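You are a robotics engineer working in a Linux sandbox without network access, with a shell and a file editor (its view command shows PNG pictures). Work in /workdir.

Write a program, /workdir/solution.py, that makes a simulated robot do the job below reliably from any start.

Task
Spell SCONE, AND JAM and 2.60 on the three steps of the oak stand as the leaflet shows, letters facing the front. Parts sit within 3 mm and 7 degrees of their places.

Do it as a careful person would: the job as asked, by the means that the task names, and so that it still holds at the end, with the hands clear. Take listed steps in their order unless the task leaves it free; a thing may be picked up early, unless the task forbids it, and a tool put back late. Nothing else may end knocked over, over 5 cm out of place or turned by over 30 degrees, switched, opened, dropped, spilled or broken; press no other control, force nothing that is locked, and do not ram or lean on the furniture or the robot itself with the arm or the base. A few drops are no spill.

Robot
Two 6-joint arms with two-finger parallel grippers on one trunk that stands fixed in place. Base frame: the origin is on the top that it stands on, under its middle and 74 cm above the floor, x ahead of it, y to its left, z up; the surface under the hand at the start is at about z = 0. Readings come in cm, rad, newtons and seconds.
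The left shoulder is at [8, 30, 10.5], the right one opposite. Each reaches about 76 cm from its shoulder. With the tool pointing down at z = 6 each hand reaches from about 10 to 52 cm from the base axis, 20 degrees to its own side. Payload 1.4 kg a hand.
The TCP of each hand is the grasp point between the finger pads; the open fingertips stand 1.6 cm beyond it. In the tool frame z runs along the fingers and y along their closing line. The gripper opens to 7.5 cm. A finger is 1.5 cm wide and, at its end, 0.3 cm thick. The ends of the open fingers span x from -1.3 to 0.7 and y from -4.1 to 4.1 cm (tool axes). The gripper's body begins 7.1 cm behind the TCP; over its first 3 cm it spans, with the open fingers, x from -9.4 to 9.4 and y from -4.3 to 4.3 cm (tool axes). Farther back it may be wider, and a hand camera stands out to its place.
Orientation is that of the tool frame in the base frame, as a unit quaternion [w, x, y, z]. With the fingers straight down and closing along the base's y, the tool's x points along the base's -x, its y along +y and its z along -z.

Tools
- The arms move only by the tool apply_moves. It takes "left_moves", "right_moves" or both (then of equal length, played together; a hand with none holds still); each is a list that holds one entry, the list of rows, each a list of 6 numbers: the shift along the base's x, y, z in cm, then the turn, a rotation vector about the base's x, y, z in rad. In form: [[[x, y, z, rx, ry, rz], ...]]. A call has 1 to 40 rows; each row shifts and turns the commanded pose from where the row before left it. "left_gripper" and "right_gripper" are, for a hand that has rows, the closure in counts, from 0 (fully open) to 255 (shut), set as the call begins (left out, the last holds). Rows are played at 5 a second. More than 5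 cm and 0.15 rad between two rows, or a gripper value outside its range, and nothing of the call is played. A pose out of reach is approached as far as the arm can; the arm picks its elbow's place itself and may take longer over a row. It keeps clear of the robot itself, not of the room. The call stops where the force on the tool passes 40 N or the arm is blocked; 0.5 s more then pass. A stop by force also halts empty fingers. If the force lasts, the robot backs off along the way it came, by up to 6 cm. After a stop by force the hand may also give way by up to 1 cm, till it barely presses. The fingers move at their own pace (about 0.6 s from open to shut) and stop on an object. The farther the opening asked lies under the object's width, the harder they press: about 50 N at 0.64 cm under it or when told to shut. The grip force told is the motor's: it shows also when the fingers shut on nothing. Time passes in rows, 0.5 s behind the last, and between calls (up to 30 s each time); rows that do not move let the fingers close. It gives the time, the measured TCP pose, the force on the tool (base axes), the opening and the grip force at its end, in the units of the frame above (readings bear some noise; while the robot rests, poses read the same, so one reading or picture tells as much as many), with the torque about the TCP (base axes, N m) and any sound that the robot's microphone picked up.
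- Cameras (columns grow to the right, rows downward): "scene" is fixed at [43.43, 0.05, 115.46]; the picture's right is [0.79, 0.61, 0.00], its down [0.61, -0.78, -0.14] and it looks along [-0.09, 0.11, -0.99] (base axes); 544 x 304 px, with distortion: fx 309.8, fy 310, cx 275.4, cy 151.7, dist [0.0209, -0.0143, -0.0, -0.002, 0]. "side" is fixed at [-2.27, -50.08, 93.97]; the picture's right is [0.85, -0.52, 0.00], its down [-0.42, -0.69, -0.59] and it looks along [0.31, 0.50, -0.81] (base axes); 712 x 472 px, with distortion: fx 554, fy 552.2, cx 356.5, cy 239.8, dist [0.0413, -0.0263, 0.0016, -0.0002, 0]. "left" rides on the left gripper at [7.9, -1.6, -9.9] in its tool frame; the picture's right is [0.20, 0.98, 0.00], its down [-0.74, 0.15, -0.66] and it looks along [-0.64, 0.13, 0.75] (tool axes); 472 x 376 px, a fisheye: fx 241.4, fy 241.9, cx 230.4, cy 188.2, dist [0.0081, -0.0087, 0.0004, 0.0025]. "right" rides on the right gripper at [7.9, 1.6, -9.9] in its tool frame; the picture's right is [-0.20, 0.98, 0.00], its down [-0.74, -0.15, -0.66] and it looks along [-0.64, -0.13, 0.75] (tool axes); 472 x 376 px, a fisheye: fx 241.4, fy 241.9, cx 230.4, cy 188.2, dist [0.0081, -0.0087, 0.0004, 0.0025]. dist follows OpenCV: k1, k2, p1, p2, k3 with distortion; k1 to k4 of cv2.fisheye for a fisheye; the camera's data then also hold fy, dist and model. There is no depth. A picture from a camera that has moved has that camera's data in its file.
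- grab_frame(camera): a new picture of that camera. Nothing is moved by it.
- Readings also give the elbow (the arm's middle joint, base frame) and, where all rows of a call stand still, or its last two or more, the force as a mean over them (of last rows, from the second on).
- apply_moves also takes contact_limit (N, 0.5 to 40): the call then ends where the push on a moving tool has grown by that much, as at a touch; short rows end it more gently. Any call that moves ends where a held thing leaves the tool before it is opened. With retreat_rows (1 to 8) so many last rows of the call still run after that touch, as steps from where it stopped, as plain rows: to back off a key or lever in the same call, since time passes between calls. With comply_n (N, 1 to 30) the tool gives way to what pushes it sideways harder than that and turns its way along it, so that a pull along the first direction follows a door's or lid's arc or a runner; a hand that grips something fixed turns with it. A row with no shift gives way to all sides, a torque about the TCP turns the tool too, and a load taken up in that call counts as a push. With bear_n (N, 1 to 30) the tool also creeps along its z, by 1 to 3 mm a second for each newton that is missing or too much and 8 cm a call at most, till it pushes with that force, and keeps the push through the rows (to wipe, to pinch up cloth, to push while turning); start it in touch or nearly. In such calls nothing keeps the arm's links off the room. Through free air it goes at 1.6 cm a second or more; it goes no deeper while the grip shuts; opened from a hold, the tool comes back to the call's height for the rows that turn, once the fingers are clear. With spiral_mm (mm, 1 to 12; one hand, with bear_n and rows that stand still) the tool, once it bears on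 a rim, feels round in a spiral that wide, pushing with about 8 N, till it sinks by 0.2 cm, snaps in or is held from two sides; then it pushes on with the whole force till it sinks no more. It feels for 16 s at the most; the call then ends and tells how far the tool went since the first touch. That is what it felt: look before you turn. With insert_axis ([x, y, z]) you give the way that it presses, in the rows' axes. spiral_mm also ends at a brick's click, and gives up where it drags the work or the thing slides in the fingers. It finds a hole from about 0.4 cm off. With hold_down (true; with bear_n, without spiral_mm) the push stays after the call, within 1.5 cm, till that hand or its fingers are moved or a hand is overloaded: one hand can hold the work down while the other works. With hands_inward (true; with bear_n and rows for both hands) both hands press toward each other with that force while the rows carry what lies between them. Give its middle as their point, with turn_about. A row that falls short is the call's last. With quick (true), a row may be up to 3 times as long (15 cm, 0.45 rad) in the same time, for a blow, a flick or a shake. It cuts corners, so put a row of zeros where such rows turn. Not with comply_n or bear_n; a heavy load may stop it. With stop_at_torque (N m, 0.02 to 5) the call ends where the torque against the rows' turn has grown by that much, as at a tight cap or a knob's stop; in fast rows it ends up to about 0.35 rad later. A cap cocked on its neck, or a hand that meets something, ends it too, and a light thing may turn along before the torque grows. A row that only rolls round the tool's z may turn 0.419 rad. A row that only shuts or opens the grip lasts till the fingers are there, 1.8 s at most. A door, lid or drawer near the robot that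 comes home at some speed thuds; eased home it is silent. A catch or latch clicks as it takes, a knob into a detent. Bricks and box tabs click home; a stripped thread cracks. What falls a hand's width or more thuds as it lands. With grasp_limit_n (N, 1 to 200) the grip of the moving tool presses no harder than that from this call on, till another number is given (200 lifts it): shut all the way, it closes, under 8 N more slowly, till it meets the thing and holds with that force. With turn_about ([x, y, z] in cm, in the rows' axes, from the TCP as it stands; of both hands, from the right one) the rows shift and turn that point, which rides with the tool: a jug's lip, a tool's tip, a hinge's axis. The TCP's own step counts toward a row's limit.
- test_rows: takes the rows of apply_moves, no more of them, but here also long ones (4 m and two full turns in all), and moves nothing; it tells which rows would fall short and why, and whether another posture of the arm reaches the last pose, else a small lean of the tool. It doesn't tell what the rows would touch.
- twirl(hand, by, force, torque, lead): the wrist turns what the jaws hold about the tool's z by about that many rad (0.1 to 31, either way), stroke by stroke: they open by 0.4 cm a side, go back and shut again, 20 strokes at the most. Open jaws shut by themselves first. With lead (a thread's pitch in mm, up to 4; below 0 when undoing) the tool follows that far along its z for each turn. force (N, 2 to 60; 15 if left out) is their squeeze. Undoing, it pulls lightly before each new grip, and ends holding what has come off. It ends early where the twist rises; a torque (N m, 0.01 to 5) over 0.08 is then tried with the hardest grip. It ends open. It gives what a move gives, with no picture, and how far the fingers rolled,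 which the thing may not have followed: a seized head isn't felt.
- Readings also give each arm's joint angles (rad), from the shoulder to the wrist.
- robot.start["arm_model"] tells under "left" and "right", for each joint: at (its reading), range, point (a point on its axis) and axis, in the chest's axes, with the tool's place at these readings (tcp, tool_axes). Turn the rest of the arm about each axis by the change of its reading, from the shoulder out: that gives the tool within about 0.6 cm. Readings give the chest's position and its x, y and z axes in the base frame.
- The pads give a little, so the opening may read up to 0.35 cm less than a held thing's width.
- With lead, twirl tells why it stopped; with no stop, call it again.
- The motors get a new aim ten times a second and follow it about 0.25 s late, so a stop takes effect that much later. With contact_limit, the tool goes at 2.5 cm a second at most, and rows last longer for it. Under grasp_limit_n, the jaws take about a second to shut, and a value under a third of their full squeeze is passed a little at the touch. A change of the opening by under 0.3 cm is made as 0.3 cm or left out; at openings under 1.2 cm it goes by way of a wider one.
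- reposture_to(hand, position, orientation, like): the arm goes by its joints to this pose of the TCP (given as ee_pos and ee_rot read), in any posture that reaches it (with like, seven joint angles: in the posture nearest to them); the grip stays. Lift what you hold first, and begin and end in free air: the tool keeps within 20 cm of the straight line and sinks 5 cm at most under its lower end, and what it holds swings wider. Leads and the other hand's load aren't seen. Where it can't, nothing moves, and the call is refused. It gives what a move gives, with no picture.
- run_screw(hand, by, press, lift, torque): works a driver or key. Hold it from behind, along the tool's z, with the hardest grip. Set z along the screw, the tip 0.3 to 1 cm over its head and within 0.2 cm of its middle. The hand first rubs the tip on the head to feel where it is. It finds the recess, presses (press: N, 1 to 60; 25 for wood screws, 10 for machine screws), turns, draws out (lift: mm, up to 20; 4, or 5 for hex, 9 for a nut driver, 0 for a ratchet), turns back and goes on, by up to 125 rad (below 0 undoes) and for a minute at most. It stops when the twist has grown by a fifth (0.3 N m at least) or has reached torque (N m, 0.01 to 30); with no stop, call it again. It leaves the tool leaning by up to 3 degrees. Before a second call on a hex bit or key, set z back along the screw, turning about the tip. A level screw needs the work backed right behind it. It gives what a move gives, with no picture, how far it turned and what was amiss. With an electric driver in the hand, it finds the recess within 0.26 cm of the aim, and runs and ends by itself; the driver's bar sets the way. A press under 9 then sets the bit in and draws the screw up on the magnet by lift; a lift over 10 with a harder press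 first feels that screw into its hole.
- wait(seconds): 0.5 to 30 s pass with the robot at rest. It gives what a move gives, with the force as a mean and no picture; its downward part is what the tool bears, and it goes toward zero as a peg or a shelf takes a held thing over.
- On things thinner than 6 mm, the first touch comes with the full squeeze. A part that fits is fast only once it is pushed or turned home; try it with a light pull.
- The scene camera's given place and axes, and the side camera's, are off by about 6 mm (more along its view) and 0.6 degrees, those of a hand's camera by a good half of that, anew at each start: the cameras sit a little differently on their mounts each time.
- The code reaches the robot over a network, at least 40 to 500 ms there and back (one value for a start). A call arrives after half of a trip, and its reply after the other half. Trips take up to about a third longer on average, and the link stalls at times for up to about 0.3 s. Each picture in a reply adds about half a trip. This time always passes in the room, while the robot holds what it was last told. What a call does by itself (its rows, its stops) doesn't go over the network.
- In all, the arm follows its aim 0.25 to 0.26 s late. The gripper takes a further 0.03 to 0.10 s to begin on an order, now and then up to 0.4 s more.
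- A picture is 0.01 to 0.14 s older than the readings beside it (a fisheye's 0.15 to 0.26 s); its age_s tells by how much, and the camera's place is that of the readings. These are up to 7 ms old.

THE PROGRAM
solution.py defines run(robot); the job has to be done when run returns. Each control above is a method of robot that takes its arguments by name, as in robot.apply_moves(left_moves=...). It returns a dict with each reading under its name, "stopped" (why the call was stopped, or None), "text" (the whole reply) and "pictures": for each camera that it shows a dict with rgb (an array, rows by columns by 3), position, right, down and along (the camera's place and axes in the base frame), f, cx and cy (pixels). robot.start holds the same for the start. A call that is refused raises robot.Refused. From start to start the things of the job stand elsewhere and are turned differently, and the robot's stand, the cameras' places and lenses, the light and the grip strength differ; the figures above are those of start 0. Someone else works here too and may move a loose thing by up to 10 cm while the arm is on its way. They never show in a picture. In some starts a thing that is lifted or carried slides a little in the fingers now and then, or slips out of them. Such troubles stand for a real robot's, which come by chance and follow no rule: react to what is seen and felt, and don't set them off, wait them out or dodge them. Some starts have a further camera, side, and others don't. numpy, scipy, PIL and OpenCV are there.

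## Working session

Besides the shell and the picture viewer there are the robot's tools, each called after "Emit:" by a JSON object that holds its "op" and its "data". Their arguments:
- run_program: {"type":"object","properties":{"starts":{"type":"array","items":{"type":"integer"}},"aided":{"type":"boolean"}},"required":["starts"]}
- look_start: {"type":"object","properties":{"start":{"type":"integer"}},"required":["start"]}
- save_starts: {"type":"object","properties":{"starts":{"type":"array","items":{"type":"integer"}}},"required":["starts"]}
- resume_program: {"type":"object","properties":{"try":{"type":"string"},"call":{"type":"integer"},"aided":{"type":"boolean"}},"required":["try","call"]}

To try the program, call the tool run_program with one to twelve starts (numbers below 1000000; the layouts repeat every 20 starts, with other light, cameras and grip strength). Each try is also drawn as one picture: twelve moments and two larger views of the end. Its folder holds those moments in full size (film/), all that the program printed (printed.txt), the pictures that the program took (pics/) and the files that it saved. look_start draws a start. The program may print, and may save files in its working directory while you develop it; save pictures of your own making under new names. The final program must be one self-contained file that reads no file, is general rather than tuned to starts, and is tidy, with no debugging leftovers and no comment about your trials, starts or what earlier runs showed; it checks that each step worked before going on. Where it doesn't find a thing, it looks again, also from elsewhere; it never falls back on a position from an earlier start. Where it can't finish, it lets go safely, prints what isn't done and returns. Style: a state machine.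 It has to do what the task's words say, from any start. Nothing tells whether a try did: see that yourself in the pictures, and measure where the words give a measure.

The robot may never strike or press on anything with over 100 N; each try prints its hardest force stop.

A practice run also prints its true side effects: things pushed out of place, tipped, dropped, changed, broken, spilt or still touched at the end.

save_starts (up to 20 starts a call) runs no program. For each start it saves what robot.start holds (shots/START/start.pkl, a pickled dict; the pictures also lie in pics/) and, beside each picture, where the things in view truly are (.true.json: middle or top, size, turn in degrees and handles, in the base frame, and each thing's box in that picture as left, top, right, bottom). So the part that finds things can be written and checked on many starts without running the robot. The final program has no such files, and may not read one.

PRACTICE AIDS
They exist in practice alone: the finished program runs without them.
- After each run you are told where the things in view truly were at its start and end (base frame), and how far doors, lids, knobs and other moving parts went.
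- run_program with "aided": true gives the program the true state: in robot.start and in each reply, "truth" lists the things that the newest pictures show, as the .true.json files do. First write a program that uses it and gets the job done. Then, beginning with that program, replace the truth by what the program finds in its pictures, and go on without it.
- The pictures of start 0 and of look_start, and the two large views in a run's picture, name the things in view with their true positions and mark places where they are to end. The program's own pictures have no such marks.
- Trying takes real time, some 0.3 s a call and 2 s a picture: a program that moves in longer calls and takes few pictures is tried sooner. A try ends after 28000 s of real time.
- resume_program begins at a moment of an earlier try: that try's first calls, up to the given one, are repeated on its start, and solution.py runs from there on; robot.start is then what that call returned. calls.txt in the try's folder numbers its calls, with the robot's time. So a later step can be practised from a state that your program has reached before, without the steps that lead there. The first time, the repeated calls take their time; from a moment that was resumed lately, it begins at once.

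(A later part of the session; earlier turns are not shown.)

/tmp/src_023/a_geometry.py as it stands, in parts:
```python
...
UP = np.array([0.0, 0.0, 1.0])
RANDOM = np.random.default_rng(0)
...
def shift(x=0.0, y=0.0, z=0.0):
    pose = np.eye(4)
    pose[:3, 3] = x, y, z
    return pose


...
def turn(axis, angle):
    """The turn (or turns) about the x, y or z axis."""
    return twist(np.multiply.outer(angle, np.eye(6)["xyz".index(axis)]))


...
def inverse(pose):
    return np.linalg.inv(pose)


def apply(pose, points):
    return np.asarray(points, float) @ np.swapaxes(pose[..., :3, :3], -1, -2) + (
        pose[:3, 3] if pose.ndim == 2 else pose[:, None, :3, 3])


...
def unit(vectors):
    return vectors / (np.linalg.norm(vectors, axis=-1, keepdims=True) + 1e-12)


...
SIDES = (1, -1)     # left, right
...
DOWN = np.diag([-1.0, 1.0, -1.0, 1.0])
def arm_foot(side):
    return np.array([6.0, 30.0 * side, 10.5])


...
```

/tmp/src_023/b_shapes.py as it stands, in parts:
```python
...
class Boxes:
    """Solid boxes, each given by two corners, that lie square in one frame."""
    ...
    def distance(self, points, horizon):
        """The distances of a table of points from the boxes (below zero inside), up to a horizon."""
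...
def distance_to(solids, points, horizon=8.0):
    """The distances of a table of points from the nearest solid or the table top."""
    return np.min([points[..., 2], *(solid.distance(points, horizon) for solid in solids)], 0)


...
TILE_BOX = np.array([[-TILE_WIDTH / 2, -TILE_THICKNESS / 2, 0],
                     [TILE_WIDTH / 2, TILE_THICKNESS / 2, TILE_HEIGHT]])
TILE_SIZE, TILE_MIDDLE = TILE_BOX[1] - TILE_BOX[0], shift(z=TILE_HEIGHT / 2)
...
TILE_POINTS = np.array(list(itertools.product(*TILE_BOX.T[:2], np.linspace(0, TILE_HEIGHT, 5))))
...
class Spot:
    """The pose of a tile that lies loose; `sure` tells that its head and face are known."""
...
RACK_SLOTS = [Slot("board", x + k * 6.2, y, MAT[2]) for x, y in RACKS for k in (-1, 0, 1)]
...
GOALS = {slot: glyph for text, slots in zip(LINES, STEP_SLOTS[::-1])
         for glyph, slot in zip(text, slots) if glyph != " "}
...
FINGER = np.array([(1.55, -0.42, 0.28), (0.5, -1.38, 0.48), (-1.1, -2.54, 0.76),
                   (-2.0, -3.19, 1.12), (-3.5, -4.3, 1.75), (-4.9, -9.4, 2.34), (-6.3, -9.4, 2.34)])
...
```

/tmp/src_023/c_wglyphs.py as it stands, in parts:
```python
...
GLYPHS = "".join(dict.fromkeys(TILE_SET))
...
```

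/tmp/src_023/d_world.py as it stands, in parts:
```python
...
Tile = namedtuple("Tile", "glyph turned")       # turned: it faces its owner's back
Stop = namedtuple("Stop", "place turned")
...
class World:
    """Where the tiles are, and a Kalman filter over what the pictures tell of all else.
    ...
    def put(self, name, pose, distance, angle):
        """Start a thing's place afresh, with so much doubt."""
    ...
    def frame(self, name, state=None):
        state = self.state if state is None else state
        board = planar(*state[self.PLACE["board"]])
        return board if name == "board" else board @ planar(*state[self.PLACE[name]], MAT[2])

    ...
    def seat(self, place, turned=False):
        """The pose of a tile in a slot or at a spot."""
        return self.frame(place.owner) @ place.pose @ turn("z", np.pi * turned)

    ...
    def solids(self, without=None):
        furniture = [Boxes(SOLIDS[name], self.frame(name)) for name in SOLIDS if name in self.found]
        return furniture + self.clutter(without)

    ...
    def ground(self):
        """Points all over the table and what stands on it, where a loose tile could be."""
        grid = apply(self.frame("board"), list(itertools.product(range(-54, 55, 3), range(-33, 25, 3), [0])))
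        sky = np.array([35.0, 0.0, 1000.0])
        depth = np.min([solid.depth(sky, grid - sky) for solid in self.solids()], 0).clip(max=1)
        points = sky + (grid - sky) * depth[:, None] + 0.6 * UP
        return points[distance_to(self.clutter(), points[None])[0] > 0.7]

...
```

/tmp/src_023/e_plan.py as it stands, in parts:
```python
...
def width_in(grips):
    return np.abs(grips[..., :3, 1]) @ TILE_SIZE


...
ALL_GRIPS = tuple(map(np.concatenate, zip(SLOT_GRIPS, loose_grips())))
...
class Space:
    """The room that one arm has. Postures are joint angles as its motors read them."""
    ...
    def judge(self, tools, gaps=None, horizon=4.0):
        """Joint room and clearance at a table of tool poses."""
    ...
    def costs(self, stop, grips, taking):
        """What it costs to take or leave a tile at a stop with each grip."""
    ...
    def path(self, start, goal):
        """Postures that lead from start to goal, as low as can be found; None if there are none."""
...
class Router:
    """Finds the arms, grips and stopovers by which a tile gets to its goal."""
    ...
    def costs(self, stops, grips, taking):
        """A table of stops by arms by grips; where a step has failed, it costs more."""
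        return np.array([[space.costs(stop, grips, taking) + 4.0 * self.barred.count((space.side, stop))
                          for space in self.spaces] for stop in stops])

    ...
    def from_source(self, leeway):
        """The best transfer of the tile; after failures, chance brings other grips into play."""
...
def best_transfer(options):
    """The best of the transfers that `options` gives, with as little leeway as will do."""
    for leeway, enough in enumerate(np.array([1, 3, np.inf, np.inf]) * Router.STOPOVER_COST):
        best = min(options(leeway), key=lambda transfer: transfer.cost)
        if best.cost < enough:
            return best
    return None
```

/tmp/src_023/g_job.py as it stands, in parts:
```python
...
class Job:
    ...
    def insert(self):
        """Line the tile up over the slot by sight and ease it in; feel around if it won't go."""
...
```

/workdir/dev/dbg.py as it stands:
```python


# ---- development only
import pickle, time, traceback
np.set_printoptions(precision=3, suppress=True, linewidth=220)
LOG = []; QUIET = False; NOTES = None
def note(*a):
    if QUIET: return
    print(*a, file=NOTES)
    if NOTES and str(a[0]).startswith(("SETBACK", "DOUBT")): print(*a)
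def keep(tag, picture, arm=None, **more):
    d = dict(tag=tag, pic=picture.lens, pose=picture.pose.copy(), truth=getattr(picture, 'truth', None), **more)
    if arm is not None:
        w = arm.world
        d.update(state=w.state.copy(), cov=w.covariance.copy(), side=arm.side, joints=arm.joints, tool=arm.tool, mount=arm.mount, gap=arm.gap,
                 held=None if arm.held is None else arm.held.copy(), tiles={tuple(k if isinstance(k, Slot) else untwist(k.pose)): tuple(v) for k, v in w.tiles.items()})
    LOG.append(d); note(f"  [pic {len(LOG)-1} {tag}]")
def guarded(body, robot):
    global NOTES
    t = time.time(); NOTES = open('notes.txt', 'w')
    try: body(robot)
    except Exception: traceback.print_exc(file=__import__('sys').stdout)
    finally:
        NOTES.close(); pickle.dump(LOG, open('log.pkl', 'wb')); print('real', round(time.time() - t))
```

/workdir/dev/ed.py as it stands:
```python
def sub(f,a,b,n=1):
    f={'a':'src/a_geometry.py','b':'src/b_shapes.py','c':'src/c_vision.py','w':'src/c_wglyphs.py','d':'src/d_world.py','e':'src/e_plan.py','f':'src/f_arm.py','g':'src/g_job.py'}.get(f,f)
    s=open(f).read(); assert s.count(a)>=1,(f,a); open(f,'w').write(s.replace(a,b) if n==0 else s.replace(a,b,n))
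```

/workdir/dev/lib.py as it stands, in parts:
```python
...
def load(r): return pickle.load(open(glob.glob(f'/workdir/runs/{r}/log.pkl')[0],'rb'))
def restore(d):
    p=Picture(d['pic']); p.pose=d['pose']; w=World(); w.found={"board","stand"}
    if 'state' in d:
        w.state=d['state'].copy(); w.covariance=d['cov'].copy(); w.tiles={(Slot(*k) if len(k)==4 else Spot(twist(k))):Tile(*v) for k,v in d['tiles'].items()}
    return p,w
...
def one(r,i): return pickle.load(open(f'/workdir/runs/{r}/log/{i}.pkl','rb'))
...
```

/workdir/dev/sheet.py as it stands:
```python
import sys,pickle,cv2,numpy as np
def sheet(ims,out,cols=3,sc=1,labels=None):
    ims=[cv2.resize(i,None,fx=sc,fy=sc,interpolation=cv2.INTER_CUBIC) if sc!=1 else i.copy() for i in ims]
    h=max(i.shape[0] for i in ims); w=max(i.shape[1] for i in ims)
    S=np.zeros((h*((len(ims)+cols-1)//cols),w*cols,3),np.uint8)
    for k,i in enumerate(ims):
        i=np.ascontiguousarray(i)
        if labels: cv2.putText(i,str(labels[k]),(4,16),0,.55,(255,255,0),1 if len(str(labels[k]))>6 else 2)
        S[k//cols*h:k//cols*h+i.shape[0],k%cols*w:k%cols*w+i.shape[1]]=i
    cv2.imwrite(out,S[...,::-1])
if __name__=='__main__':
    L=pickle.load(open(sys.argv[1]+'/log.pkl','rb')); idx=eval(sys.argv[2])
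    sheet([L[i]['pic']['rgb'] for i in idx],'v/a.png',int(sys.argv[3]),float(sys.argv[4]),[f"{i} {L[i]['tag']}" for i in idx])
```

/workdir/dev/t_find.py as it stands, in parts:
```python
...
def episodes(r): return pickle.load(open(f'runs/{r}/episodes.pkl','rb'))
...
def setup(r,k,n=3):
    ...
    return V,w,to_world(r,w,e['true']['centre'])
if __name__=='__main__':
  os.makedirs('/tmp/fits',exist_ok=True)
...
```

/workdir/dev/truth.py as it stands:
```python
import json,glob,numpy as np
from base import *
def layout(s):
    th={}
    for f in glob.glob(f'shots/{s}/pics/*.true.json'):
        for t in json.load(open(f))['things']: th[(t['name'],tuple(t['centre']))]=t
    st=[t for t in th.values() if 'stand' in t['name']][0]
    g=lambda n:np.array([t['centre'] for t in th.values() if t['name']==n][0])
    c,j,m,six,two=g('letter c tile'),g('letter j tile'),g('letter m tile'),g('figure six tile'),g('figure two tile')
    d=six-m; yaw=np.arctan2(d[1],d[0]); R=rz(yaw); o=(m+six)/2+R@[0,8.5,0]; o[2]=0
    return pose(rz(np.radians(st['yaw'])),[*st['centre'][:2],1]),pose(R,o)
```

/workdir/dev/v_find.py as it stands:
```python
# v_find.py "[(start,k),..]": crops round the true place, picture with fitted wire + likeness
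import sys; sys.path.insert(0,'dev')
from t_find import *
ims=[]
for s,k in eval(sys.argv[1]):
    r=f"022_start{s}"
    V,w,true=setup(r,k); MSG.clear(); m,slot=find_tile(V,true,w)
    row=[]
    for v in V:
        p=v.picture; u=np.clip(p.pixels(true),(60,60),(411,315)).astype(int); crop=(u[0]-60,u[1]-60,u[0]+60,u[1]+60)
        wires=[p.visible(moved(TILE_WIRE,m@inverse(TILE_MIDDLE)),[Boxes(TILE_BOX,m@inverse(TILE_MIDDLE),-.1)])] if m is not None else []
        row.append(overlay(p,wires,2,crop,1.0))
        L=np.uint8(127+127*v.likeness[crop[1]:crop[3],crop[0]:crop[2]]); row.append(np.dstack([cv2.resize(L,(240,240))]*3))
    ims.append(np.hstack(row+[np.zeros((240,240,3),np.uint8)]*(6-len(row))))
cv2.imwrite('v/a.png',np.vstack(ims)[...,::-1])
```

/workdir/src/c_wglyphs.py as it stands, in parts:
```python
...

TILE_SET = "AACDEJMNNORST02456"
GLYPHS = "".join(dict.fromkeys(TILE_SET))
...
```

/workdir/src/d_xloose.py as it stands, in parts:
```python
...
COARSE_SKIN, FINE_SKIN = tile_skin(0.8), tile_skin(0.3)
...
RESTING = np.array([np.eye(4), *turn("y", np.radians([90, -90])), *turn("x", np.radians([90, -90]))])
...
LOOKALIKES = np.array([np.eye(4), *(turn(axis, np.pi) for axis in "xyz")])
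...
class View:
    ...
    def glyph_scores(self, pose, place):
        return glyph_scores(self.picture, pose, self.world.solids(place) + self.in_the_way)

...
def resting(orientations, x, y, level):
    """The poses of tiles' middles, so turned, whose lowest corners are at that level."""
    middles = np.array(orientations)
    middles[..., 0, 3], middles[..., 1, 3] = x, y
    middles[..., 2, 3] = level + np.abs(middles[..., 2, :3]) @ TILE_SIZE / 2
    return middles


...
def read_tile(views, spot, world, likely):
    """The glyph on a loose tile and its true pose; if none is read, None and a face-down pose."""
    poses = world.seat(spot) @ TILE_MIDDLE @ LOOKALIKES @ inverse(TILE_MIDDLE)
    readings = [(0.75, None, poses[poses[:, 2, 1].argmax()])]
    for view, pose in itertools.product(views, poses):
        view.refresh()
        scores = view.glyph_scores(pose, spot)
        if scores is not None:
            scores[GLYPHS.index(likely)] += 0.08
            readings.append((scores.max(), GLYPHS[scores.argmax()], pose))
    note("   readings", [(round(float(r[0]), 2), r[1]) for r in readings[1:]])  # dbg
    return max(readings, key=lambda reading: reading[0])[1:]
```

View /workdir/v/a.png

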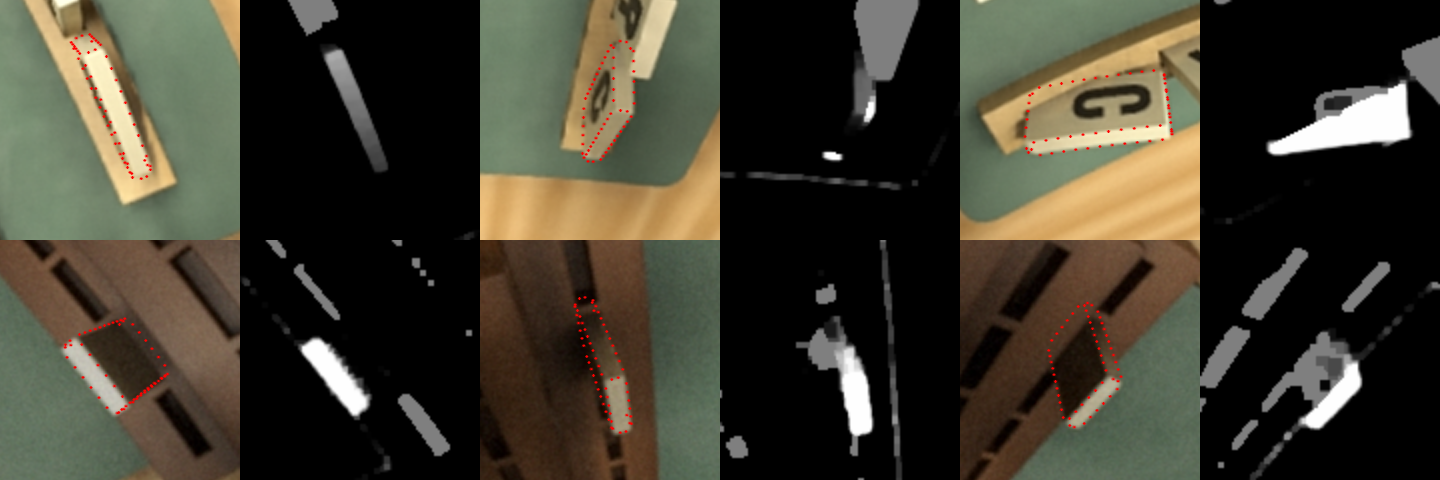

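```bash
cd /workdir && cat > dev/t_fitroute.py <<'EOF'
import sys,os; sys.path.insert(0,'dev')
from t_find import *
for f in sorted(glob.glob('/tmp/fits/*.npy'))[int(sys.argv[1])::2]:
    r,k=os.path.basename(f)[:-4].rsplit('_',1); e=episodes(r)[int(k)]
    if e['kind']!='drop': continue
    p,w=restore(one(r,e['pics'][-1])); goal=[s for s,g in GOALS.items() if g==e['glyph']][0]
    pose=np.load(f)
    V,w2,_=setup(r,int(k),4); sp=Spot(pose); w2.tiles[sp]=Tile('A',False); g,po=read_tile(V,sp,w2,e['glyph'])
    spot=Spot(inverse(w2.frame('board'))@po,sure=g is not None); w.tiles[spot]=Tile(e['glyph'],False); t=time.time()
    R=Router(w,goal,Stop(spot,False),[]); T=best_transfer(lambda l:[R.from_source(l)])
    print(r[9:],k,e['glyph'],g,e['true']['centre'],e['true']['tilt'],'NONE' if T is None else f"cost {T.cost:.1f} w {width_in(T.grip):.1f} tilt {np.degrees(np.arccos(-(w.seat(spot)@T.grip)[2,2])):.0f} -> {type(T.target.place).__name__}",f'{time.time()-t:.0f}s',flush=True)
EOF
export OMP_NUM_THREADS=1 OPENBLAS_NUM_THREADS=1; (python3 dev/t_fitroute.py 0 > /tmp/f0.txt 2>&1 &  python3 dev/t_fitroute.py 1 > /tmp/f1.txt 2>&1; wait); cat /tmp/f0.txt /tmp/f1.txt | sort
```

```text
210 0 O O [49.2, -10.5, 2.0] 80 cost 20.5 w 3.2 tilt 22 -> Spot 9s
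210 1 M M [36.5, 15.4, 2.6] 90 cost 5.9 w 5.6 tilt 10 -> Spot 9s
210 2 D D [33.3, 35.4, 2.6] 90 cost 7.5 w 0.8 tilt 40 -> Slot 1s
210 3 C C [44.0, 18.6, 2.6] 90 cost 12.0 w 5.6 tilt 10 -> Spot 10s
210 4 S S [59.7, -9.1, 0.4] 90 cost 21.2 w 3.2 tilt 30 -> Spot 9s
210 5 J J [33.2, 7.7, 6.4] 0 cost 1.2 w 0.8 tilt 10 -> Slot 0s
300 1 M M [34.0, 9.6, 2.6] 90 cost 6.4 w 5.6 tilt 0 -> Spot 16s
300 2 O None [38.7, 9.4, 1.4] 90 cost 18.3 w 5.6 tilt 50 -> Spot 15s
300 3 0 0 [40.6, -9.1, 12.8] 90 cost 13.6 w 5.6 tilt 50 -> Spot 15s
300 4 6 6 [41.8, -23.0, 2.6] 90 cost 6.0 w 0.8 tilt 0 -> Spot 16s
300 5 E E [37.4, 8.6, 2.3] 90 cost 12.5 w 5.6 tilt 52 -> Spot 16s
301 1 E None [36.4, 28.2, 3.5] 66 cost 11.7 w 0.8 tilt 12 -> Spot 15s
301 2 S None [36.8, -39.7, 2.0] 90 cost 12.3 w 5.6 tilt 39 -> Spot 14s
301 3 M M [34.1, 28.7, 2.6] 90 cost 6.6 w 0.8 tilt 40 -> Slot 2s
301 4 6 6 [29.3, -2.5, 4.0] 90 cost 12.7 w 5.6 tilt 50 -> Spot 15s
301 5 2 2 [35.9, -33.7, 5.0] 0 cost 0.0 w 0.8 tilt 5 -> Slot 0s
302 0 J None [24.3, 5.1, 2.5] 90 cost 7.1 w 5.6 tilt 7 -> Spot 14s
302 1 0 None [23.4, -16.7, 1.4] 90 cost 13.3 w 5.6 tilt 50 -> Spot 15s
303 0 J None [32.2, -12.8, 2.9] 121 cost 13.0 w 5.6 tilt 48 -> Spot 12s
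303 1 E None [33.6, 27.1, 2.1] 90 cost 14.7 w 5.6 tilt 28 -> Spot 12s
303 2 M None [35.7, -3.9, 9.0] 90 cost 11.3 w 0.8 tilt 20 -> Spot 14s
303 4 2 2 [36.3, -27.7, 2.6] 90 cost 6.2 w 0.8 tilt 20 -> Spot 14s
303 5 C None [42.5, 6.2, 1.4] 90 NONE 0s
303 6 S None [42.4, -39.3, 2.3] 74 cost 14.0 w 5.6 tilt 35 -> Spot 14s
305 1 0 0 [44.1, -15.0, 1.4] 90 cost 17.7 w 5.6 tilt 50 -> Spot 16s
305 2 M None [31.2, 33.0, 1.4] 90 cost 15.5 w 5.6 tilt 9 -> Spot 15s
305 3 C None [40.4, 17.2, 1.4] 90 cost 20.6 w 3.2 tilt 10 -> Spot 15s
305 4 2 2 [34.1, -7.7, 1.4] 90 cost 26.8 w 3.2 tilt 30 -> Spot 15s
305 5 O None [37.7, -24.9, 3.7] 157 cost 13.9 w 0.8 tilt 45 -> Spot 16s
305 6 E E [41.4, 26.6, 2.1] 76 cost 19.4 w 3.2 tilt 23 -> Spot 17s
306 1 0 D [31.3, -20.3, 2.6] 90 cost 6.3 w 0.8 tilt 41 -> Spot 16s
306 3 D None [33.1, -4.3, 7.8] 90 cost 7.3 w 5.6 tilt 40 -> Spot 16s
306 4 C C [34.4, 18.4, 2.0] 90 cost 12.4 w 5.6 tilt 26 -> Spot 16s
308 0 M None [25.2, 34.5, 2.1] 106 cost 14.2 w 3.2 tilt 4 -> Spot 13s
308 1 2 2 [46.0, -40.9, 2.6] 90 cost 5.9 w 5.6 tilt 0 -> Spot 16s
308 2 E E [41.2, 25.0, 1.4] 90 cost 21.5 w 3.2 tilt 10 -> Spot 14s
308 3 D D [43.7, 12.2, 4.0] 90 cost 19.9 w 3.2 tilt 10 -> Spot 14s
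308 5 6 None [48.9, -13.1, 1.4] 90 cost 19.9 w 3.2 tilt 10 -> Spot 16s
308 6 S None [34.6, -36.7, 2.4] 106 cost 20.4 w 3.2 tilt 10 -> Spot 16s
308 7 J None [46.8, 18.8, 2.1] 90 NONE 0s
309 0 2 2 [36.8, -25.6, 2.1] 75 cost 19.0 w 3.2 tilt 24 -> Spot 12s
309 1 D None [25.0, 49.2, 2.2] 109 cost 18.9 w 3.2 tilt 9 -> Spot 11s
309 2 M M [19.0, 34.7, 2.6] 90 cost 6.0 w 0.8 tilt 2 -> Spot 12s
309 3 6 None [25.1, -28.3, 2.6] 90 cost 6.1 w 0.8 tilt 10 -> Spot 12s
309 4 0 None [26.2, -17.3, 2.1] 74 cost 18.8 w 3.2 tilt 4 -> Spot 12s
309 5 O O [37.7, -11.5, 3.8] 0 cost 1.1 w 0.8 tilt 25 -> Slot 0s
309 6 C None [32.2, 18.9, 11.6] 90 cost 14.1 w 5.6 tilt 40 -> Spot 12s
309 7 E E [29.8, 7.9, 9.0] 90 cost 18.7 w 0.8 tilt 50 -> Spot 13s
312 0 2 None [28.8, -8.1, 5.1] 108 cost 6.3 w 0.8 tilt 7 -> Spot 15s
312 1 M None [17.6, 17.1, 0.4] 90 cost 12.8 w 5.6 tilt 50 -> Spot 15s
312 2 D D [30.9, 17.4, 3.8] 0 cost 0.7 w 0.8 tilt 30 -> Slot 0s
312 3 O None [39.9, -18.0, 1.4] 90 cost 21.0 w 5.6 tilt 0 -> Spot 15s
312 5 E None [31.9, 26.4, 2.6] 90 cost 11.7 w 5.6 tilt 11 -> Spot 15s
316 1 C C [30.1, 27.1, 2.1] 90 cost 12.8 w 5.6 tilt 35 -> Spot 14s
316 2 0 0 [32.8, -19.7, 2.1] 90 cost 19.7 w 5.6 tilt 18 -> Spot 16s
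316 5 O O [19.8, -3.0, 1.3] 74 cost 13.5 w 5.6 tilt 48 -> Spot 15s
316 6 M None [27.6, 15.4, 4.9] 61 cost 6.1 w 0.8 tilt 18 -> Spot 16s
316 7 J J [33.5, 26.1, 3.8] 0 cost 0.1 w 0.8 tilt 15 -> Slot 0s
```

```bash
cd /workdir; export OMP_NUM_THREADS=1 OPENBLAS_NUM_THREADS=1; python3 - <<'EOF'
import sys,os; sys.path.insert(0,'dev')
from t_find import *
rows=[]
for f in sorted(glob.glob('/tmp/fits/*.npy')):
    r,k=os.path.basename(f)[:-4].rsplit('_',1); e=episodes(r)[int(k)]
    if e['kind']!='drop': continue
    V,w,_=setup(r,int(k),4); sp=Spot(np.load(f)); w.tiles[sp]=Tile('A',False)
    poses=w.seat(sp)@TILE_MIDDLE@LOOKALIKES@inverse(TILE_MIDDLE); own=np.zeros(4); oth=np.zeros(4); og=['']*4
    for v in V:
        for j,p in enumerate(poses):
            s=v.glyph_scores(p,sp)
            if s is None: continue
            i=GLYPHS.index(e['glyph']); own[j]=max(own[j],s[i]); s[i]=0
            if s.max()>oth[j]: oth[j]=s.max(); og[j]=GLYPHS[s.argmax()]
    o=np.sort(own)[::-1]
    rows.append(f"{o[0]:.2f} {r[9:]}/{k} {e['glyph']} 2nd {o[1]:.2f} other {og[oth.argmax()]} {oth.max():.2f}")
print('\n'.join(' | '.join(x) for x in zip(*[iter(sorted(rows))]*2)))
EOF
python3 dev/v_find.py "[(303,5),(308,7),(306,1)]"
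```

```text
0.00 301/1 E 2nd 0.00 other  0.00 | 0.00 303/1 E 2nd 0.00 other 2 0.02
0.00 305/5 O 2nd 0.00 other A 0.17 | 0.00 308/7 J 2nd 0.00 other 2 0.01
0.00 309/3 6 2nd 0.00 other  0.00 | 0.00 312/0 2 2nd 0.00 other  0.00
0.00 312/5 E 2nd 0.00 other  0.00 | 0.00 316/6 M 2nd 0.00 other  0.00
0.01 300/2 O 2nd 0.00 other A 0.19 | 0.01 312/3 O 2nd 0.00 other 2 0.25
0.04 303/6 S 2nd 0.03 other 2 0.20 | 0.04 305/3 C 2nd 0.02 other A 0.21
0.04 306/3 D 2nd 0.04 other M 0.21 | 0.05 302/1 0 2nd 0.03 other 4 0.31
0.06 301/2 S 2nd 0.00 other 2 0.19 | 0.08 303/5 C 2nd 0.00 other 2 0.25
0.11 308/0 M 2nd 0.00 other 2 0.20 | 0.11 308/6 S 2nd 0.08 other A 0.32
0.11 309/6 C 2nd 0.08 other M 0.37 | 0.13 309/1 D 2nd 0.05 other 2 0.26
0.13 309/4 0 2nd 0.03 other A 0.32 | 0.14 303/0 J 2nd 0.00 other 4 0.15
0.19 308/5 6 2nd 0.00 other 4 0.36 | 0.23 302/0 J 2nd 0.05 other A 0.30
0.24 305/2 M 2nd 0.02 other A 0.30 | 0.25 312/1 M 2nd 0.03 other A 0.30
0.32 303/2 M 2nd 0.27 other D 0.26 | 0.74 306/1 0 2nd 0.44 other D 0.82
0.74 309/2 M 2nd 0.47 other N 0.53 | 0.87 300/3 0 2nd 0.41 other O 0.86
0.87 303/4 2 2nd 0.23 other R 0.56 | 0.87 308/1 2 2nd 0.10 other S 0.51
0.87 309/7 E 2nd 0.43 other 6 0.72 | 0.88 301/3 M 2nd 0.48 other D 0.55
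0.88 316/5 O 2nd 0.44 other D 0.86 | 0.89 210/1 M 2nd 0.51 other N 0.64
0.90 309/0 2 2nd 0.11 other R 0.57 | 0.91 210/3 C 2nd 0.37 other O 0.86
0.91 300/1 M 2nd 0.49 other N 0.60 | 0.91 300/4 6 2nd 0.65 other 5 0.83
0.91 301/4 6 2nd 0.61 other 0 0.86 | 0.91 312/2 D 2nd 0.44 other 0 0.89
0.92 210/2 D 2nd 0.48 other O 0.89 | 0.92 300/5 E 2nd 0.00 other 6 0.74
0.93 305/4 2 2nd 0.02 other R 0.54 | 0.93 305/6 E 2nd 0.43 other 6 0.73
0.94 308/2 E 2nd 0.42 other 6 0.76 | 0.95 305/1 0 2nd 0.47 other D 0.94
0.95 316/1 C 2nd 0.38 other O 0.88 | 0.96 210/4 S 2nd 0.49 other 6 0.85
0.96 306/4 C 2nd 0.38 other O 0.89 | 0.97 210/0 O 2nd 0.42 other D 0.94
0.97 210/5 J 2nd 0.44 other T 0.80 | 0.97 308/3 D 2nd 0.54 other O 0.93
0.97 316/7 J 2nd 0.44 other T 0.81 | 0.98 301/5 2 2nd 0.01 other E 0.65
0.98 309/5 O 2nd 0.46 other D 0.94 | 0.98 316/2 0 2nd 0.46 other D 0.95
```

View /workdir/v/a.png

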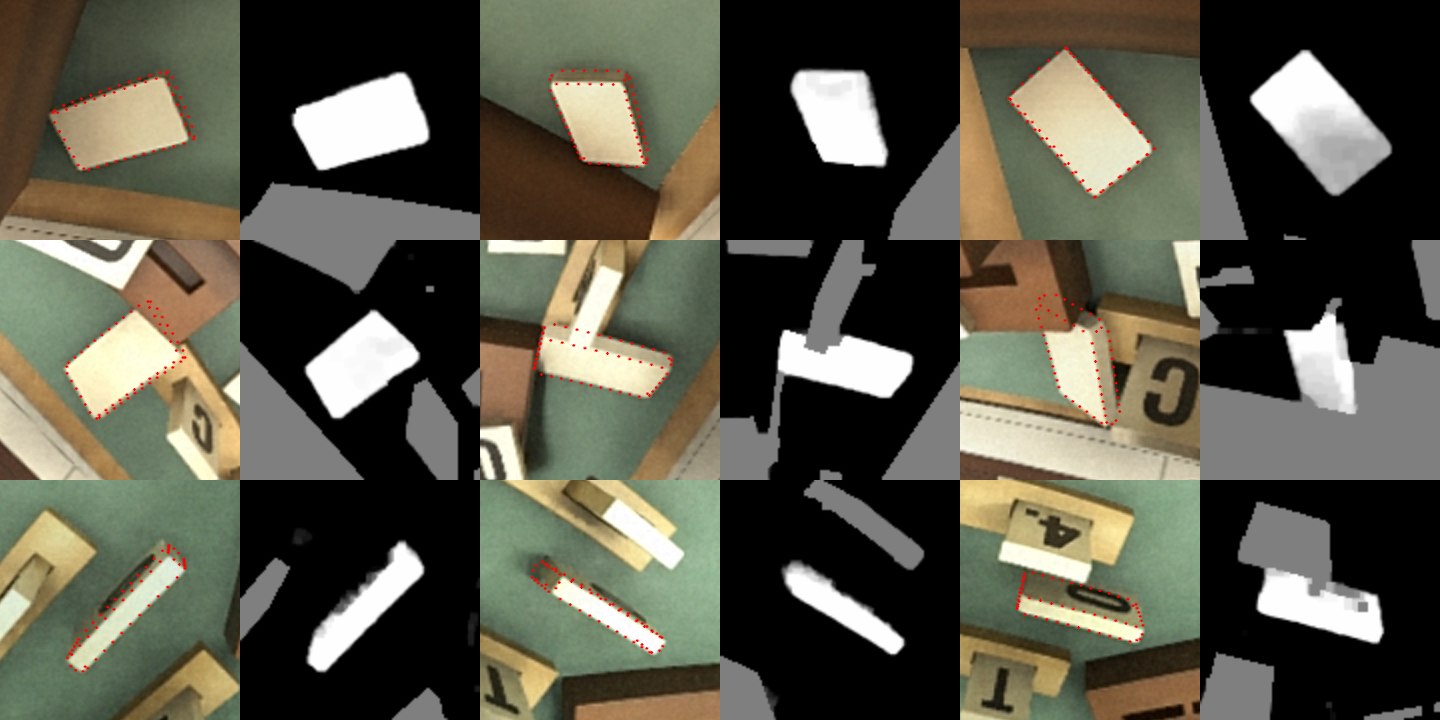

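```bash
cd /workdir && sed -i 's/readings = \[(0.75, None/readings = [(0.8, None/; s/scores\[GLYPHS.index(likely)\] += 0.08/scores[GLYPHS.index(likely)] += 0.12/' src/d_xloose.py; export OMP_NUM_THREADS=1 OPENBLAS_NUM_THREADS=1; python3 - <<'EOF'
import sys,os; sys.path.insert(0,'dev')
from t_find import *
ims=[]
for r,k in (('022_start303',5),('022_start308',7)):
    e=episodes(r)[k]; d=one(r,e['pics'][-1]); p,w=restore(d); spot=Spot(np.load(f'/tmp/fits/{r}_{k}.npy')); w.tiles[spot]=Tile('C',False)
    print(r,'in stand frame',(inverse(w.frame('stand'))@w.seat(spot)@TILE_MIDDLE)[:3].round(2).tolist(),'board',(spot.pose@TILE_MIDDLE)[:3,3], 'stand',w.state[27:])
    for name,drop in (('all',None),('no leaflet',3),('no tiles',5)):
      for side in SIDES:
        s=Space(w,side,without=spot)
        if drop: s.solids=s.solids[:drop]+s.solids[drop+1:] if drop==3 else s.solids[:4]
        G=ALL_GRIPS[0]; tools=w.seat(spot)@G; ok=tools[:,2,2]<-.4
        room,cl=s.judge(tools[ok],width_in(G[ok])+1.0,2.0); i=np.argsort(-np.where(room>.04,cl,-9))[:3]
        print(' ',name,side,[(round(float(cl[j]),2),round(float(room[j]),2),round(float(width_in(G[ok][j])),1),int(np.degrees(np.arccos(-tools[ok][j,2,2])))) for j in i],'ignoring reach n/a')
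    ims+=[np.asarray(one(r,i)['pic']['rgb']) for i in e['pics'][:3]]
sheet(ims,'v/a.png',3,1)
EOF
```

```text
022_start303 in stand frame [[0.7, -0.0, 0.71, 8.79], [0.71, 0.0, -0.7, 11.51], [0.0, 1.0, 0.0, 0.4]] board [-11.206  11.049   1.4  ] stand [-3.376 -1.137  1.223]
  all 1 [(-0.29, 0.87, 3.2, 50), (-0.44, 0.92, 3.2, 50), (-0.49, 1.04, 3.2, 40)] ignoring reach n/a
  all -1 [(-2.07, 0.11, 3.2, 19), (-2.44, 0.46, 5.6, 20), (-2.47, 0.26, 3.2, 30)] ignoring reach n/a
  no leaflet 1 [(-0.27, 0.1, 5.6, 9), (-0.29, 0.87, 3.2, 50), (-0.4, 0.13, 5.6, 9)] ignoring reach n/a
  no leaflet -1 [(-2.07, 0.11, 3.2, 19), (-2.44, 0.46, 5.6, 20), (-2.47, 0.26, 3.2, 30)] ignoring reach n/a
  no tiles 1 [(-0.29, 0.87, 3.2, 50), (-0.44, 0.92, 3.2, 50), (-0.49, 1.04, 3.2, 40)] ignoring reach n/a
  no tiles -1 [(-2.07, 0.11, 3.2, 19), (-2.44, 0.46, 5.6, 20), (-2.47, 0.26, 3.2, 30)] ignoring reach n/a
022_start308 in stand frame [[0.86, 0.51, 0.06, 13.73], [-0.07, 0.0, 1.0, -11.17], [0.51, -0.86, 0.04, 1.23]] board [-18.771  10.256   2.226] stand [-3.28   1.689 -2.964]
  all 1 [(-0.2, 0.58, 0.8, 60), (-0.24, 0.3, 3.2, 34), (-0.37, 0.69, 0.8, 65)] ignoring reach n/a
  all -1 [(-0.96, 0.28, 3.2, 40), (-1.0, 0.2, 3.2, 34), (-1.01, 0.64, 3.2, 46)] ignoring reach n/a
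  no leaflet 1 [(0.21, 0.48, 0.8, 59), (-0.2, 0.58, 0.8, 60), (-0.24, 0.3, 3.2, 34)] ignoring reach n/a
  no leaflet -1 [(-0.96, 0.28, 3.2, 40), (-1.0, 0.2, 3.2, 34), (-1.01, 0.64, 3.2, 46)] ignoring reach n/a
  no tiles 1 [(-0.01, 0.58, 0.8, 60), (-0.2, 0.69, 0.8, 62), (-0.24, 0.3, 3.2, 34)] ignoring reach n/a
  no tiles -1 [(-0.96, 0.28, 3.2, 40), (-1.0, 0.2, 3.2, 34), (-1.01, 0.64, 3.2, 46)] ignoring reach n/a
```

View /workdir/v/a.png

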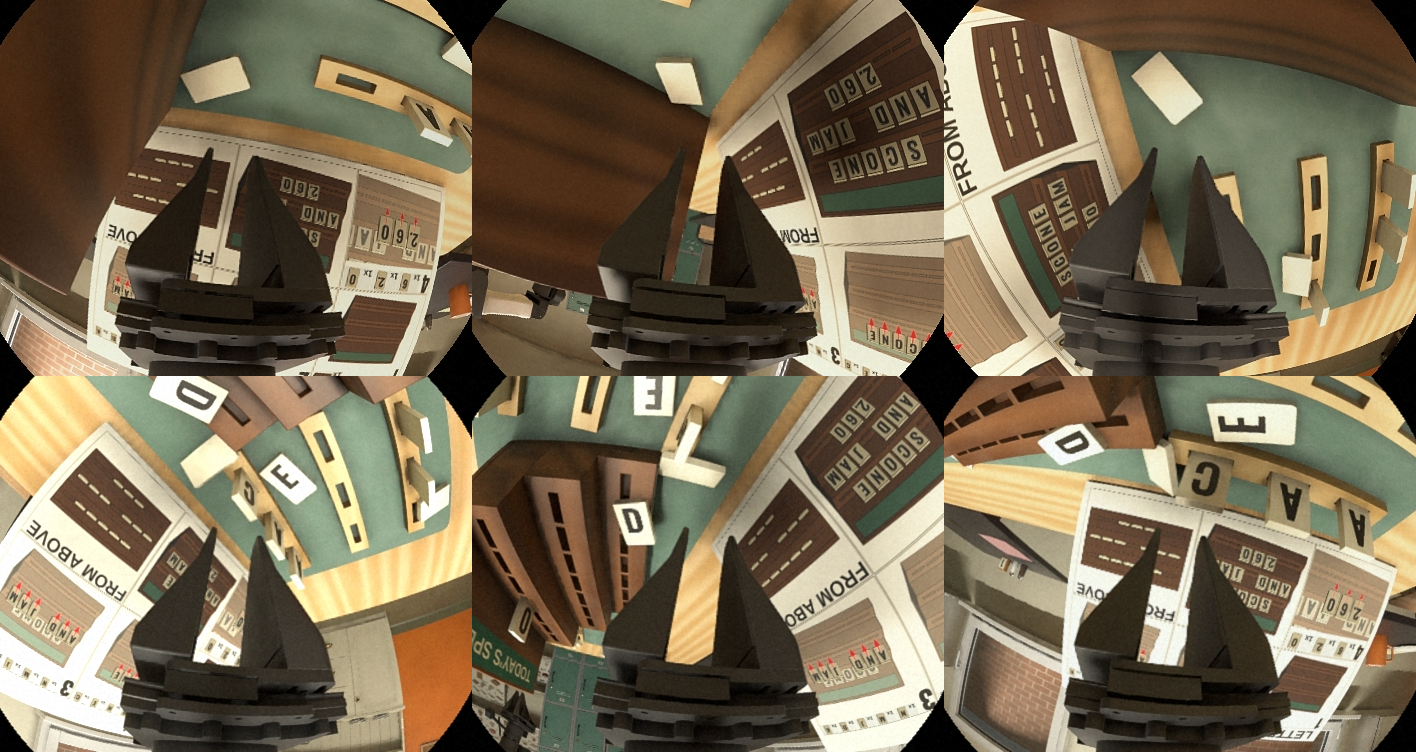

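```bash
cd /workdir && cat > /tmp/e4.py <<'EOF'
import sys; sys.path.insert(0,'dev')
from ed import sub
sub('e','''        middle, count = targets.mean(0), 700
        swing = np.arctan2(*(middle - arm_foot(self.side))[1::-1])
        tools = (turn("z", swing) @ turn("y", RANDOM.uniform(-1.1, 0.2, count))
                 @ turn("x", RANDOM.uniform(-0.8, 0.8, count))
                 @ turn("z", RANDOM.uniform(-1.9, 1.9, count)) @ DOWN)
''','''        middle, count = targets.mean(0), 700
        tools = self.attitudes(middle, count)
''')
sub('e','''    def viewpoint(self, arm,''','''    def attitudes(self, place, count):
        """Random ways in which the hand could point down at a place."""
        swing = np.arctan2(*(place - arm_foot(self.side))[1::-1])
        return (turn("z", swing) @ turn("y", RANDOM.uniform(-1.1, 0.2, count))
                @ turn("x", RANDOM.uniform(-0.8, 0.8, count))
                @ turn("z", RANDOM.uniform(-1.9, 1.9, count)) @ DOWN)

    def shove(self, tile, count=6000):
        """The merit and the course of the shut fingers that best push a tile to open ground."""
        corners, middle = apply(tile, TILE_POINTS), (tile @ TILE_MIDDLE)[:3, 3]
        ways = turn("z", RANDOM.uniform(0, 2 * np.pi, count))[:, None, :3, 0]
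        swept = (corners + ways * [[[[1]]], [[[2]]], [[[3]]]] + 0.3 * UP).swapaxes(0, 1)
        jammed = distance_to(self.solids, swept.reshape(count, -1, 3), 1.0).min(1) < -0.15
        openness = distance_to(self.solids, middle + 3 * ways + np.outer((3, 7, 11), UP)).mean(1)
        starts = (middle + RANDOM.normal(0, (0.5, 0.5, 0.1), (count, 1, 3))
                  - ways * RANDOM.uniform(1.2, 4.2, (count, 1, 1)))
        tips = np.hstack([starts + 2 * UP, starts, (starts + middle + ways) / 2, middle + ways])
        tools = self.attitudes(middle, count)[:, None].repeat(4, 1)
        tools[..., :3, 3] = tips - tools[..., :3, :3] @ FINGERTIP
        tools, openness = tools[~jammed], openness[~jammed]
        room, clearance = self.judge(tools, horizon=1.0)
        beside = np.min([Boxes(TILE_BOX, tile).distance(apply(tools[:, k], self.skin), 1.0).min(1)
                         for k in (0, 1)], 0)
        merit = openness + 2 * clearance.mean(1) + beside.clip(max=0.5) - tools[:, 0, 2, 2]
        merit[(room.min(1) < 0.06) | (clearance.min(1) < 0.1) | (beside < 0.2)] = -np.inf
        return max(zip(merit, tools), key=lambda option: option[0], default=(-np.inf, None))

    def viewpoint(self, arm,''')
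sub('b','''PAD = np.array([0.0, 0.0, 1.1])     # the middle of the fingertips' pads
''','''PAD = np.array([0.0, 0.0, 1.1])     # the middle of the fingertips' pads
FINGERTIP = np.array([0.1, 0.0, FINGER[0, 0]])
''')
EOF
python3 /tmp/e4.py; cat > dev/t_shove.py <<'EOF'
import sys,os; sys.path.insert(0,'dev')
from lib import *
import lib; lib.QUIET=True
from truth import layout
def world_of(s,rng):
    S,B=layout(s); w=World(); w.put('board',B,.1,.01); w.put('stand',S,.1,.01); w.tiles={}
    order='AACDEJMNNORST02456'; slots=RACK_SLOTS; w.tiles={sl:Tile(g,False) for sl,g in zip(slots,order)}
    n=rng.integers(14)
    for j,(goal,g) in enumerate(list(GOALS.items())[:n+1]):
        del w.tiles[[sl for sl in RACK_SLOTS if sl in w.tiles and w.tiles[sl].glyph==g][0]]
        if j<n: w.tiles[goal]=Tile(g,False)
    return w,goal
def graspable(w,spot): return any(np.isfinite(Space(w,side,without=spot).costs(Stop(spot,False),ALL_GRIPS[0],True)).any() for side in SIDES)
if __name__=='__main__':
  rng=np.random.default_rng(int(sys.argv[1])); n=bad=0; t0=time.time()
  while time.time()-t0<280:
    s=rng.integers(20); w,goal=world_of(s,rng)
    for _ in range(8):
        m=resting(turn('z',rng.uniform(0,6.3))@RESTING[rng.choice([1,3,3])],rng.uniform(-30,30),rng.uniform(-14,14),1.0); spot=Spot(m@inverse(TILE_MIDDLE))
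        if distance_to(w.solids(),apply(w.seat(spot)@TILE_MIDDLE,FINE_SKIN[0])[None]).min()<-.01: continue
        n+=1; w.tiles[spot]=Tile('A',False); out=[]
        for k in range(3):
            if graspable(w,spot): out.append('ok'); break
            t=time.time(); merit,tools=max((Space(w,side,without=spot).shove(w.seat(spot)) for side in SIDES),key=lambda o:o[0])
            if merit==-np.inf: out.append('NO SHOVE'); break
            way=unit((tools[3]-tools[1])[:3,3]*(1,1,0)); out.append(f'shove {merit:.1f} tilt {np.degrees(np.arccos(-tools[0,2,2])):.0f} {time.time()-t:.0f}s')
            spot.pose=inverse(w.frame('board'))@shift(*3*way)@w.seat(spot)
        del w.tiles[spot]
        if out!=['ok']: bad+=1; print(s,m[:3,3].round(0),'stand',(inverse(w.frame('stand'))@w.frame('board')@m)[:2,3].round(0),out,flush=True)
  print(bad,'of',n)
EOF
export OMP_NUM_THREADS=1 OPENBLAS_NUM_THREADS=1; (python3 dev/t_shove.py 0 > /tmp/f0.txt 2>&1 &  python3 dev/t_shove.py 1 > /tmp/f1.txt 2>&1; wait); cat /tmp/f0.txt /tmp/f1.txt | cut -c1-150 | tail -70
```

```text
11 [-12.  10.   1.] stand [-12.  12.] ['shove 7.1 tilt 33 2s', 'shove 7.3 tilt 14 2s', 'shove 7.9 tilt 19 2s']
15 [-12.   9.   1.] stand [-12.  11.] ['NO SHOVE']
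9 [-2. 11.  1.] stand [-2. 13.] ['shove 7.6 tilt 5 3s', 'ok']
9 [16.  9.  1.] stand [16. 11.] ['shove 7.3 tilt 40 2s', 'ok']
16 [-4. 11.  1.] stand [-4. 14.] ['shove 7.4 tilt 22 3s', 'ok']
14 [10. 11.  3.] stand [16.  7.] ['shove 5.8 tilt 29 2s', 'shove 7.2 tilt 53 1s', 'ok']
2 [9. 9. 1.] stand [ 9. 12.] ['shove 6.0 tilt 24 3s', 'shove 6.3 tilt 21 3s', 'NO SHOVE']
16 [ 8. 13.  3.] stand [ 8. 15.] ['shove 9.8 tilt 26 2s', 'ok']
19 [-8.  9.  1.] stand [-8. 11.] ['NO SHOVE']
10 [17. 11.  3.] stand [-13.  11.] ['shove 7.0 tilt 38 2s', 'shove 9.3 tilt 26 3s', 'shove 10.0 tilt 21 2s']
62 of 494
16 [-1. 11.  1.] stand [-1. 14.] ['shove 7.5 tilt 34 3s', 'shove 7.5 tilt 29 2s', 'shove 7.6 tilt 14 2s']
6 [-7.  8.  1.] stand [-1. 14.] ['shove 8.0 tilt 26 3s', 'ok']
7 [16.  6.  1.] stand [-4. 15.] ['shove 8.3 tilt 28 3s', 'ok']
2 [-2. 10.  1.] stand [-2. 13.] ['shove 6.4 tilt 31 3s', 'shove 7.6 tilt 6 2s', 'shove 7.8 tilt 7 3s']
11 [14.  9.  1.] stand [14. 12.] ['shove 7.4 tilt 31 2s', 'ok']
13 [6. 9. 3.] stand [ 6. 11.] ['shove 6.3 tilt 38 2s', 'shove 8.1 tilt 55 2s', 'shove 9.3 tilt 35 3s']
13 [ 0. 12.  1.] stand [ 0. 15.] ['shove 7.2 tilt 36 3s', 'shove 7.5 tilt 13 3s', 'shove 7.9 tilt 11 2s']
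13 [12. 10.  1.] stand [12. 13.] ['shove 7.9 tilt 30 2s', 'ok']
18 [-10.  13.   1.] stand [-10.  16.] ['shove 8.0 tilt 13 2s', 'ok']
9 [-4.  9.  1.] stand [-4. 11.] ['NO SHOVE']
12 [-11.   7.   1.] stand [-9. 12.] ['shove 6.8 tilt 30 2s', 'shove 7.9 tilt 17 3s', 'ok']
12 [17.  1.  1.] stand [18.  1.] ['shove 6.4 tilt 25 1s', 'ok']
12 [-7.  9.  1.] stand [-4. 13.] ['shove 8.2 tilt 16 3s', 'ok']
13 [-12.   9.   3.] stand [-12.  12.] ['shove 8.5 tilt 48 2s', 'shove 9.6 tilt 20 3s', 'shove 9.6 tilt 24 3s']
4 [-1. 13.  1.] stand [-1. 15.] ['shove 7.6 tilt 31 2s', 'shove 8.1 tilt 10 2s', 'shove 7.8 tilt 4 2s']
3 [ 27. -13.   1.] stand [ -1. -33.] ['shove 8.2 tilt 7 1s', 'ok']
12 [-2.  9.  1.] stand [ 1. 13.] ['shove 6.1 tilt 18 3s', 'shove 7.0 tilt 20 3s', 'shove 7.6 tilt 12 4s']
12 [ 5. 12.  1.] stand [ 8. 15.] ['shove 7.9 tilt 5 2s', 'ok']
4 [-10.   8.   1.] stand [-10.  11.] ['NO SHOVE']
12 [-17.   5.   3.] stand [-15.  11.] ['shove 8.0 tilt 42 2s', 'ok']
2 [-7. 10.  3.] stand [-7. 12.] ['shove 7.3 tilt 30 4s', 'ok']
6 [-17.  -3.   1.] stand [-15.  11.] ['shove 6.9 tilt 30 1s', 'ok']
18 [-8.  8.  1.] stand [-8. 11.] ['NO SHOVE']
5 [7. 3. 1.] stand [-3. 13.] ['shove 7.7 tilt 29 3s', 'ok']
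13 [-6.  9.  3.] stand [-6. 12.] ['shove 7.7 tilt 43 3s', 'shove 8.0 tilt 41 3s', 'shove 8.7 tilt 46 3s']
14 [-7.  6.  1.] stand [ 0. 12.] ['shove 6.3 tilt 32 3s', 'shove 7.8 tilt 29 3s', 'ok']
15 [ 6. 11.  3.] stand [ 6. 13.] ['shove 8.1 tilt 34 3s', 'shove 8.6 tilt 11 3s', 'ok']
6 [ 5. 12.  3.] stand [11.  9.] ['shove 3.1 tilt 50 2s', 'NO SHOVE']
11 [-6.  8.  1.] stand [-6. 11.] ['NO SHOVE']
4 [17.  7.  1.] stand [17.  9.] ['shove 6.3 tilt 40 2s', 'ok']
4 [11.  9.  1.] stand [11. 12.] ['shove 6.4 tilt 27 3s', 'shove 6.5 tilt 26 3s', 'shove 6.3 tilt 9 3s']
4 [ 6. 11.  1.] stand [ 6. 13.] ['shove 6.2 tilt 33 3s', 'shove 5.6 tilt 27 3s', 'NO SHOVE']
12 [-16.   6.   3.] stand [-13.  12.] ['shove 9.4 tilt 38 2s', 'ok']
4 [ 7. 13.  3.] stand [ 7. 16.] ['shove 9.6 tilt 19 3s', 'shove 9.7 tilt 8 1s', 'shove 9.6 tilt 23 2s']
14 [ 1. 12.  1.] stand [10. 12.] ['NO SHOVE']
9 [-13.  10.   1.] stand [-13.  13.] ['shove 7.8 tilt 11 3s', 'shove 8.2 tilt 6 2s', 'ok']
4 [-9. 11.  3.] stand [-9. 13.] ['shove 9.1 tilt 52 3s', 'shove 9.7 tilt 4 2s', 'shove 9.7 tilt 9 2s']
16 [11.  8.  3.] stand [11. 10.] ['shove 5.5 tilt 42 2s', 'shove 7.9 tilt 33 3s', 'ok']
19 [ 4. 10.  1.] stand [ 4. 12.] ['shove 6.0 tilt 27 3s', 'NO SHOVE']
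19 [-2. 10.  3.] stand [-2. 13.] ['shove 8.9 tilt 52 3s', 'shove 9.6 tilt 30 3s', 'ok']
15 [-3.  9.  3.] stand [-3. 12.] ['shove 7.3 tilt 45 3s', 'shove 7.8 tilt 23 3s', 'shove 7.4 tilt 45 3s']
15 [17.  7.  1.] stand [17. 10.] ['shove 6.7 tilt 18 1s', 'ok']
15 [-13.  10.   1.] stand [-13.  13.] ['shove 7.1 tilt 24 3s', 'shove 7.7 tilt 15 2s', 'ok']
15 [-6. 11.  1.] stand [-6. 14.] ['shove 7.0 tilt 11 3s', 'shove 6.2 tilt 26 3s', 'shove 7.3 tilt 51 3s']
13 [-4. 11.  3.] stand [-4. 14.] ['shove 8.8 tilt 46 4s', 'shove 9.5 tilt 26 3s', 'shove 9.6 tilt 20 2s']
9 [ 0. 12.  1.] stand [ 0. 15.] ['shove 8.2 tilt 2 2s', 'shove 7.9 tilt 6 2s', 'shove 8.2 tilt 4 1s']
9 [-14.  10.   1.] stand [-14.  13.] ['shove 7.8 tilt 22 3s', 'ok']
2 [-7. 10.  3.] stand [-7. 12.] ['shove 7.4 tilt 48 3s', 'shove 9.2 tilt 40 4s', 'shove 9.6 tilt 21 2s']
9 [15.  2.  3.] stand [15.  5.] ['shove 3.9 tilt 27 3s', 'NO SHOVE']
3 [-13.   7.   3.] stand [ 5. 12.] ['shove 9.0 tilt 26 3s', 'ok']
11 [-6. 11.  3.] stand [-6. 14.] ['shove 9.2 tilt 33 2s', 'shove 9.6 tilt 22 3s', 'ok']
11 [14. 10.  1.] stand [14. 13.] ['shove 8.0 tilt 43 3s', 'ok']
0 [15.  8.  3.] stand [-8. 11.] ['shove 7.9 tilt 34 2s', 'shove 9.1 tilt 26 3s', 'shove 9.9 tilt 31 2s']
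2 [-10.  14.   3.] stand [-10.  16.] ['shove 9.7 tilt 6 1s', 'shove 9.6 tilt 9 2s', 'shove 9.6 tilt 16 1s']
7 [15. -1.  1.] stand [ 2. 12.] ['shove 6.4 tilt 38 2s', 'ok']
13 [ 5. 12.  1.] stand [ 5. 14.] ['shove 7.3 tilt 25 2s', 'shove 8.1 tilt 7 1s', 'shove 7.8 tilt 21 2s']
12 [-6. 11.  1.] stand [-3. 15.] ['shove 8.4 tilt 21 3s', 'shove 8.7 tilt 4 2s', 'shove 8.2 tilt 21 2s']
12 [1. 9. 3.] stand [ 4. 12.] ['shove 8.5 tilt 40 3s', 'ok']
58 of 411
```

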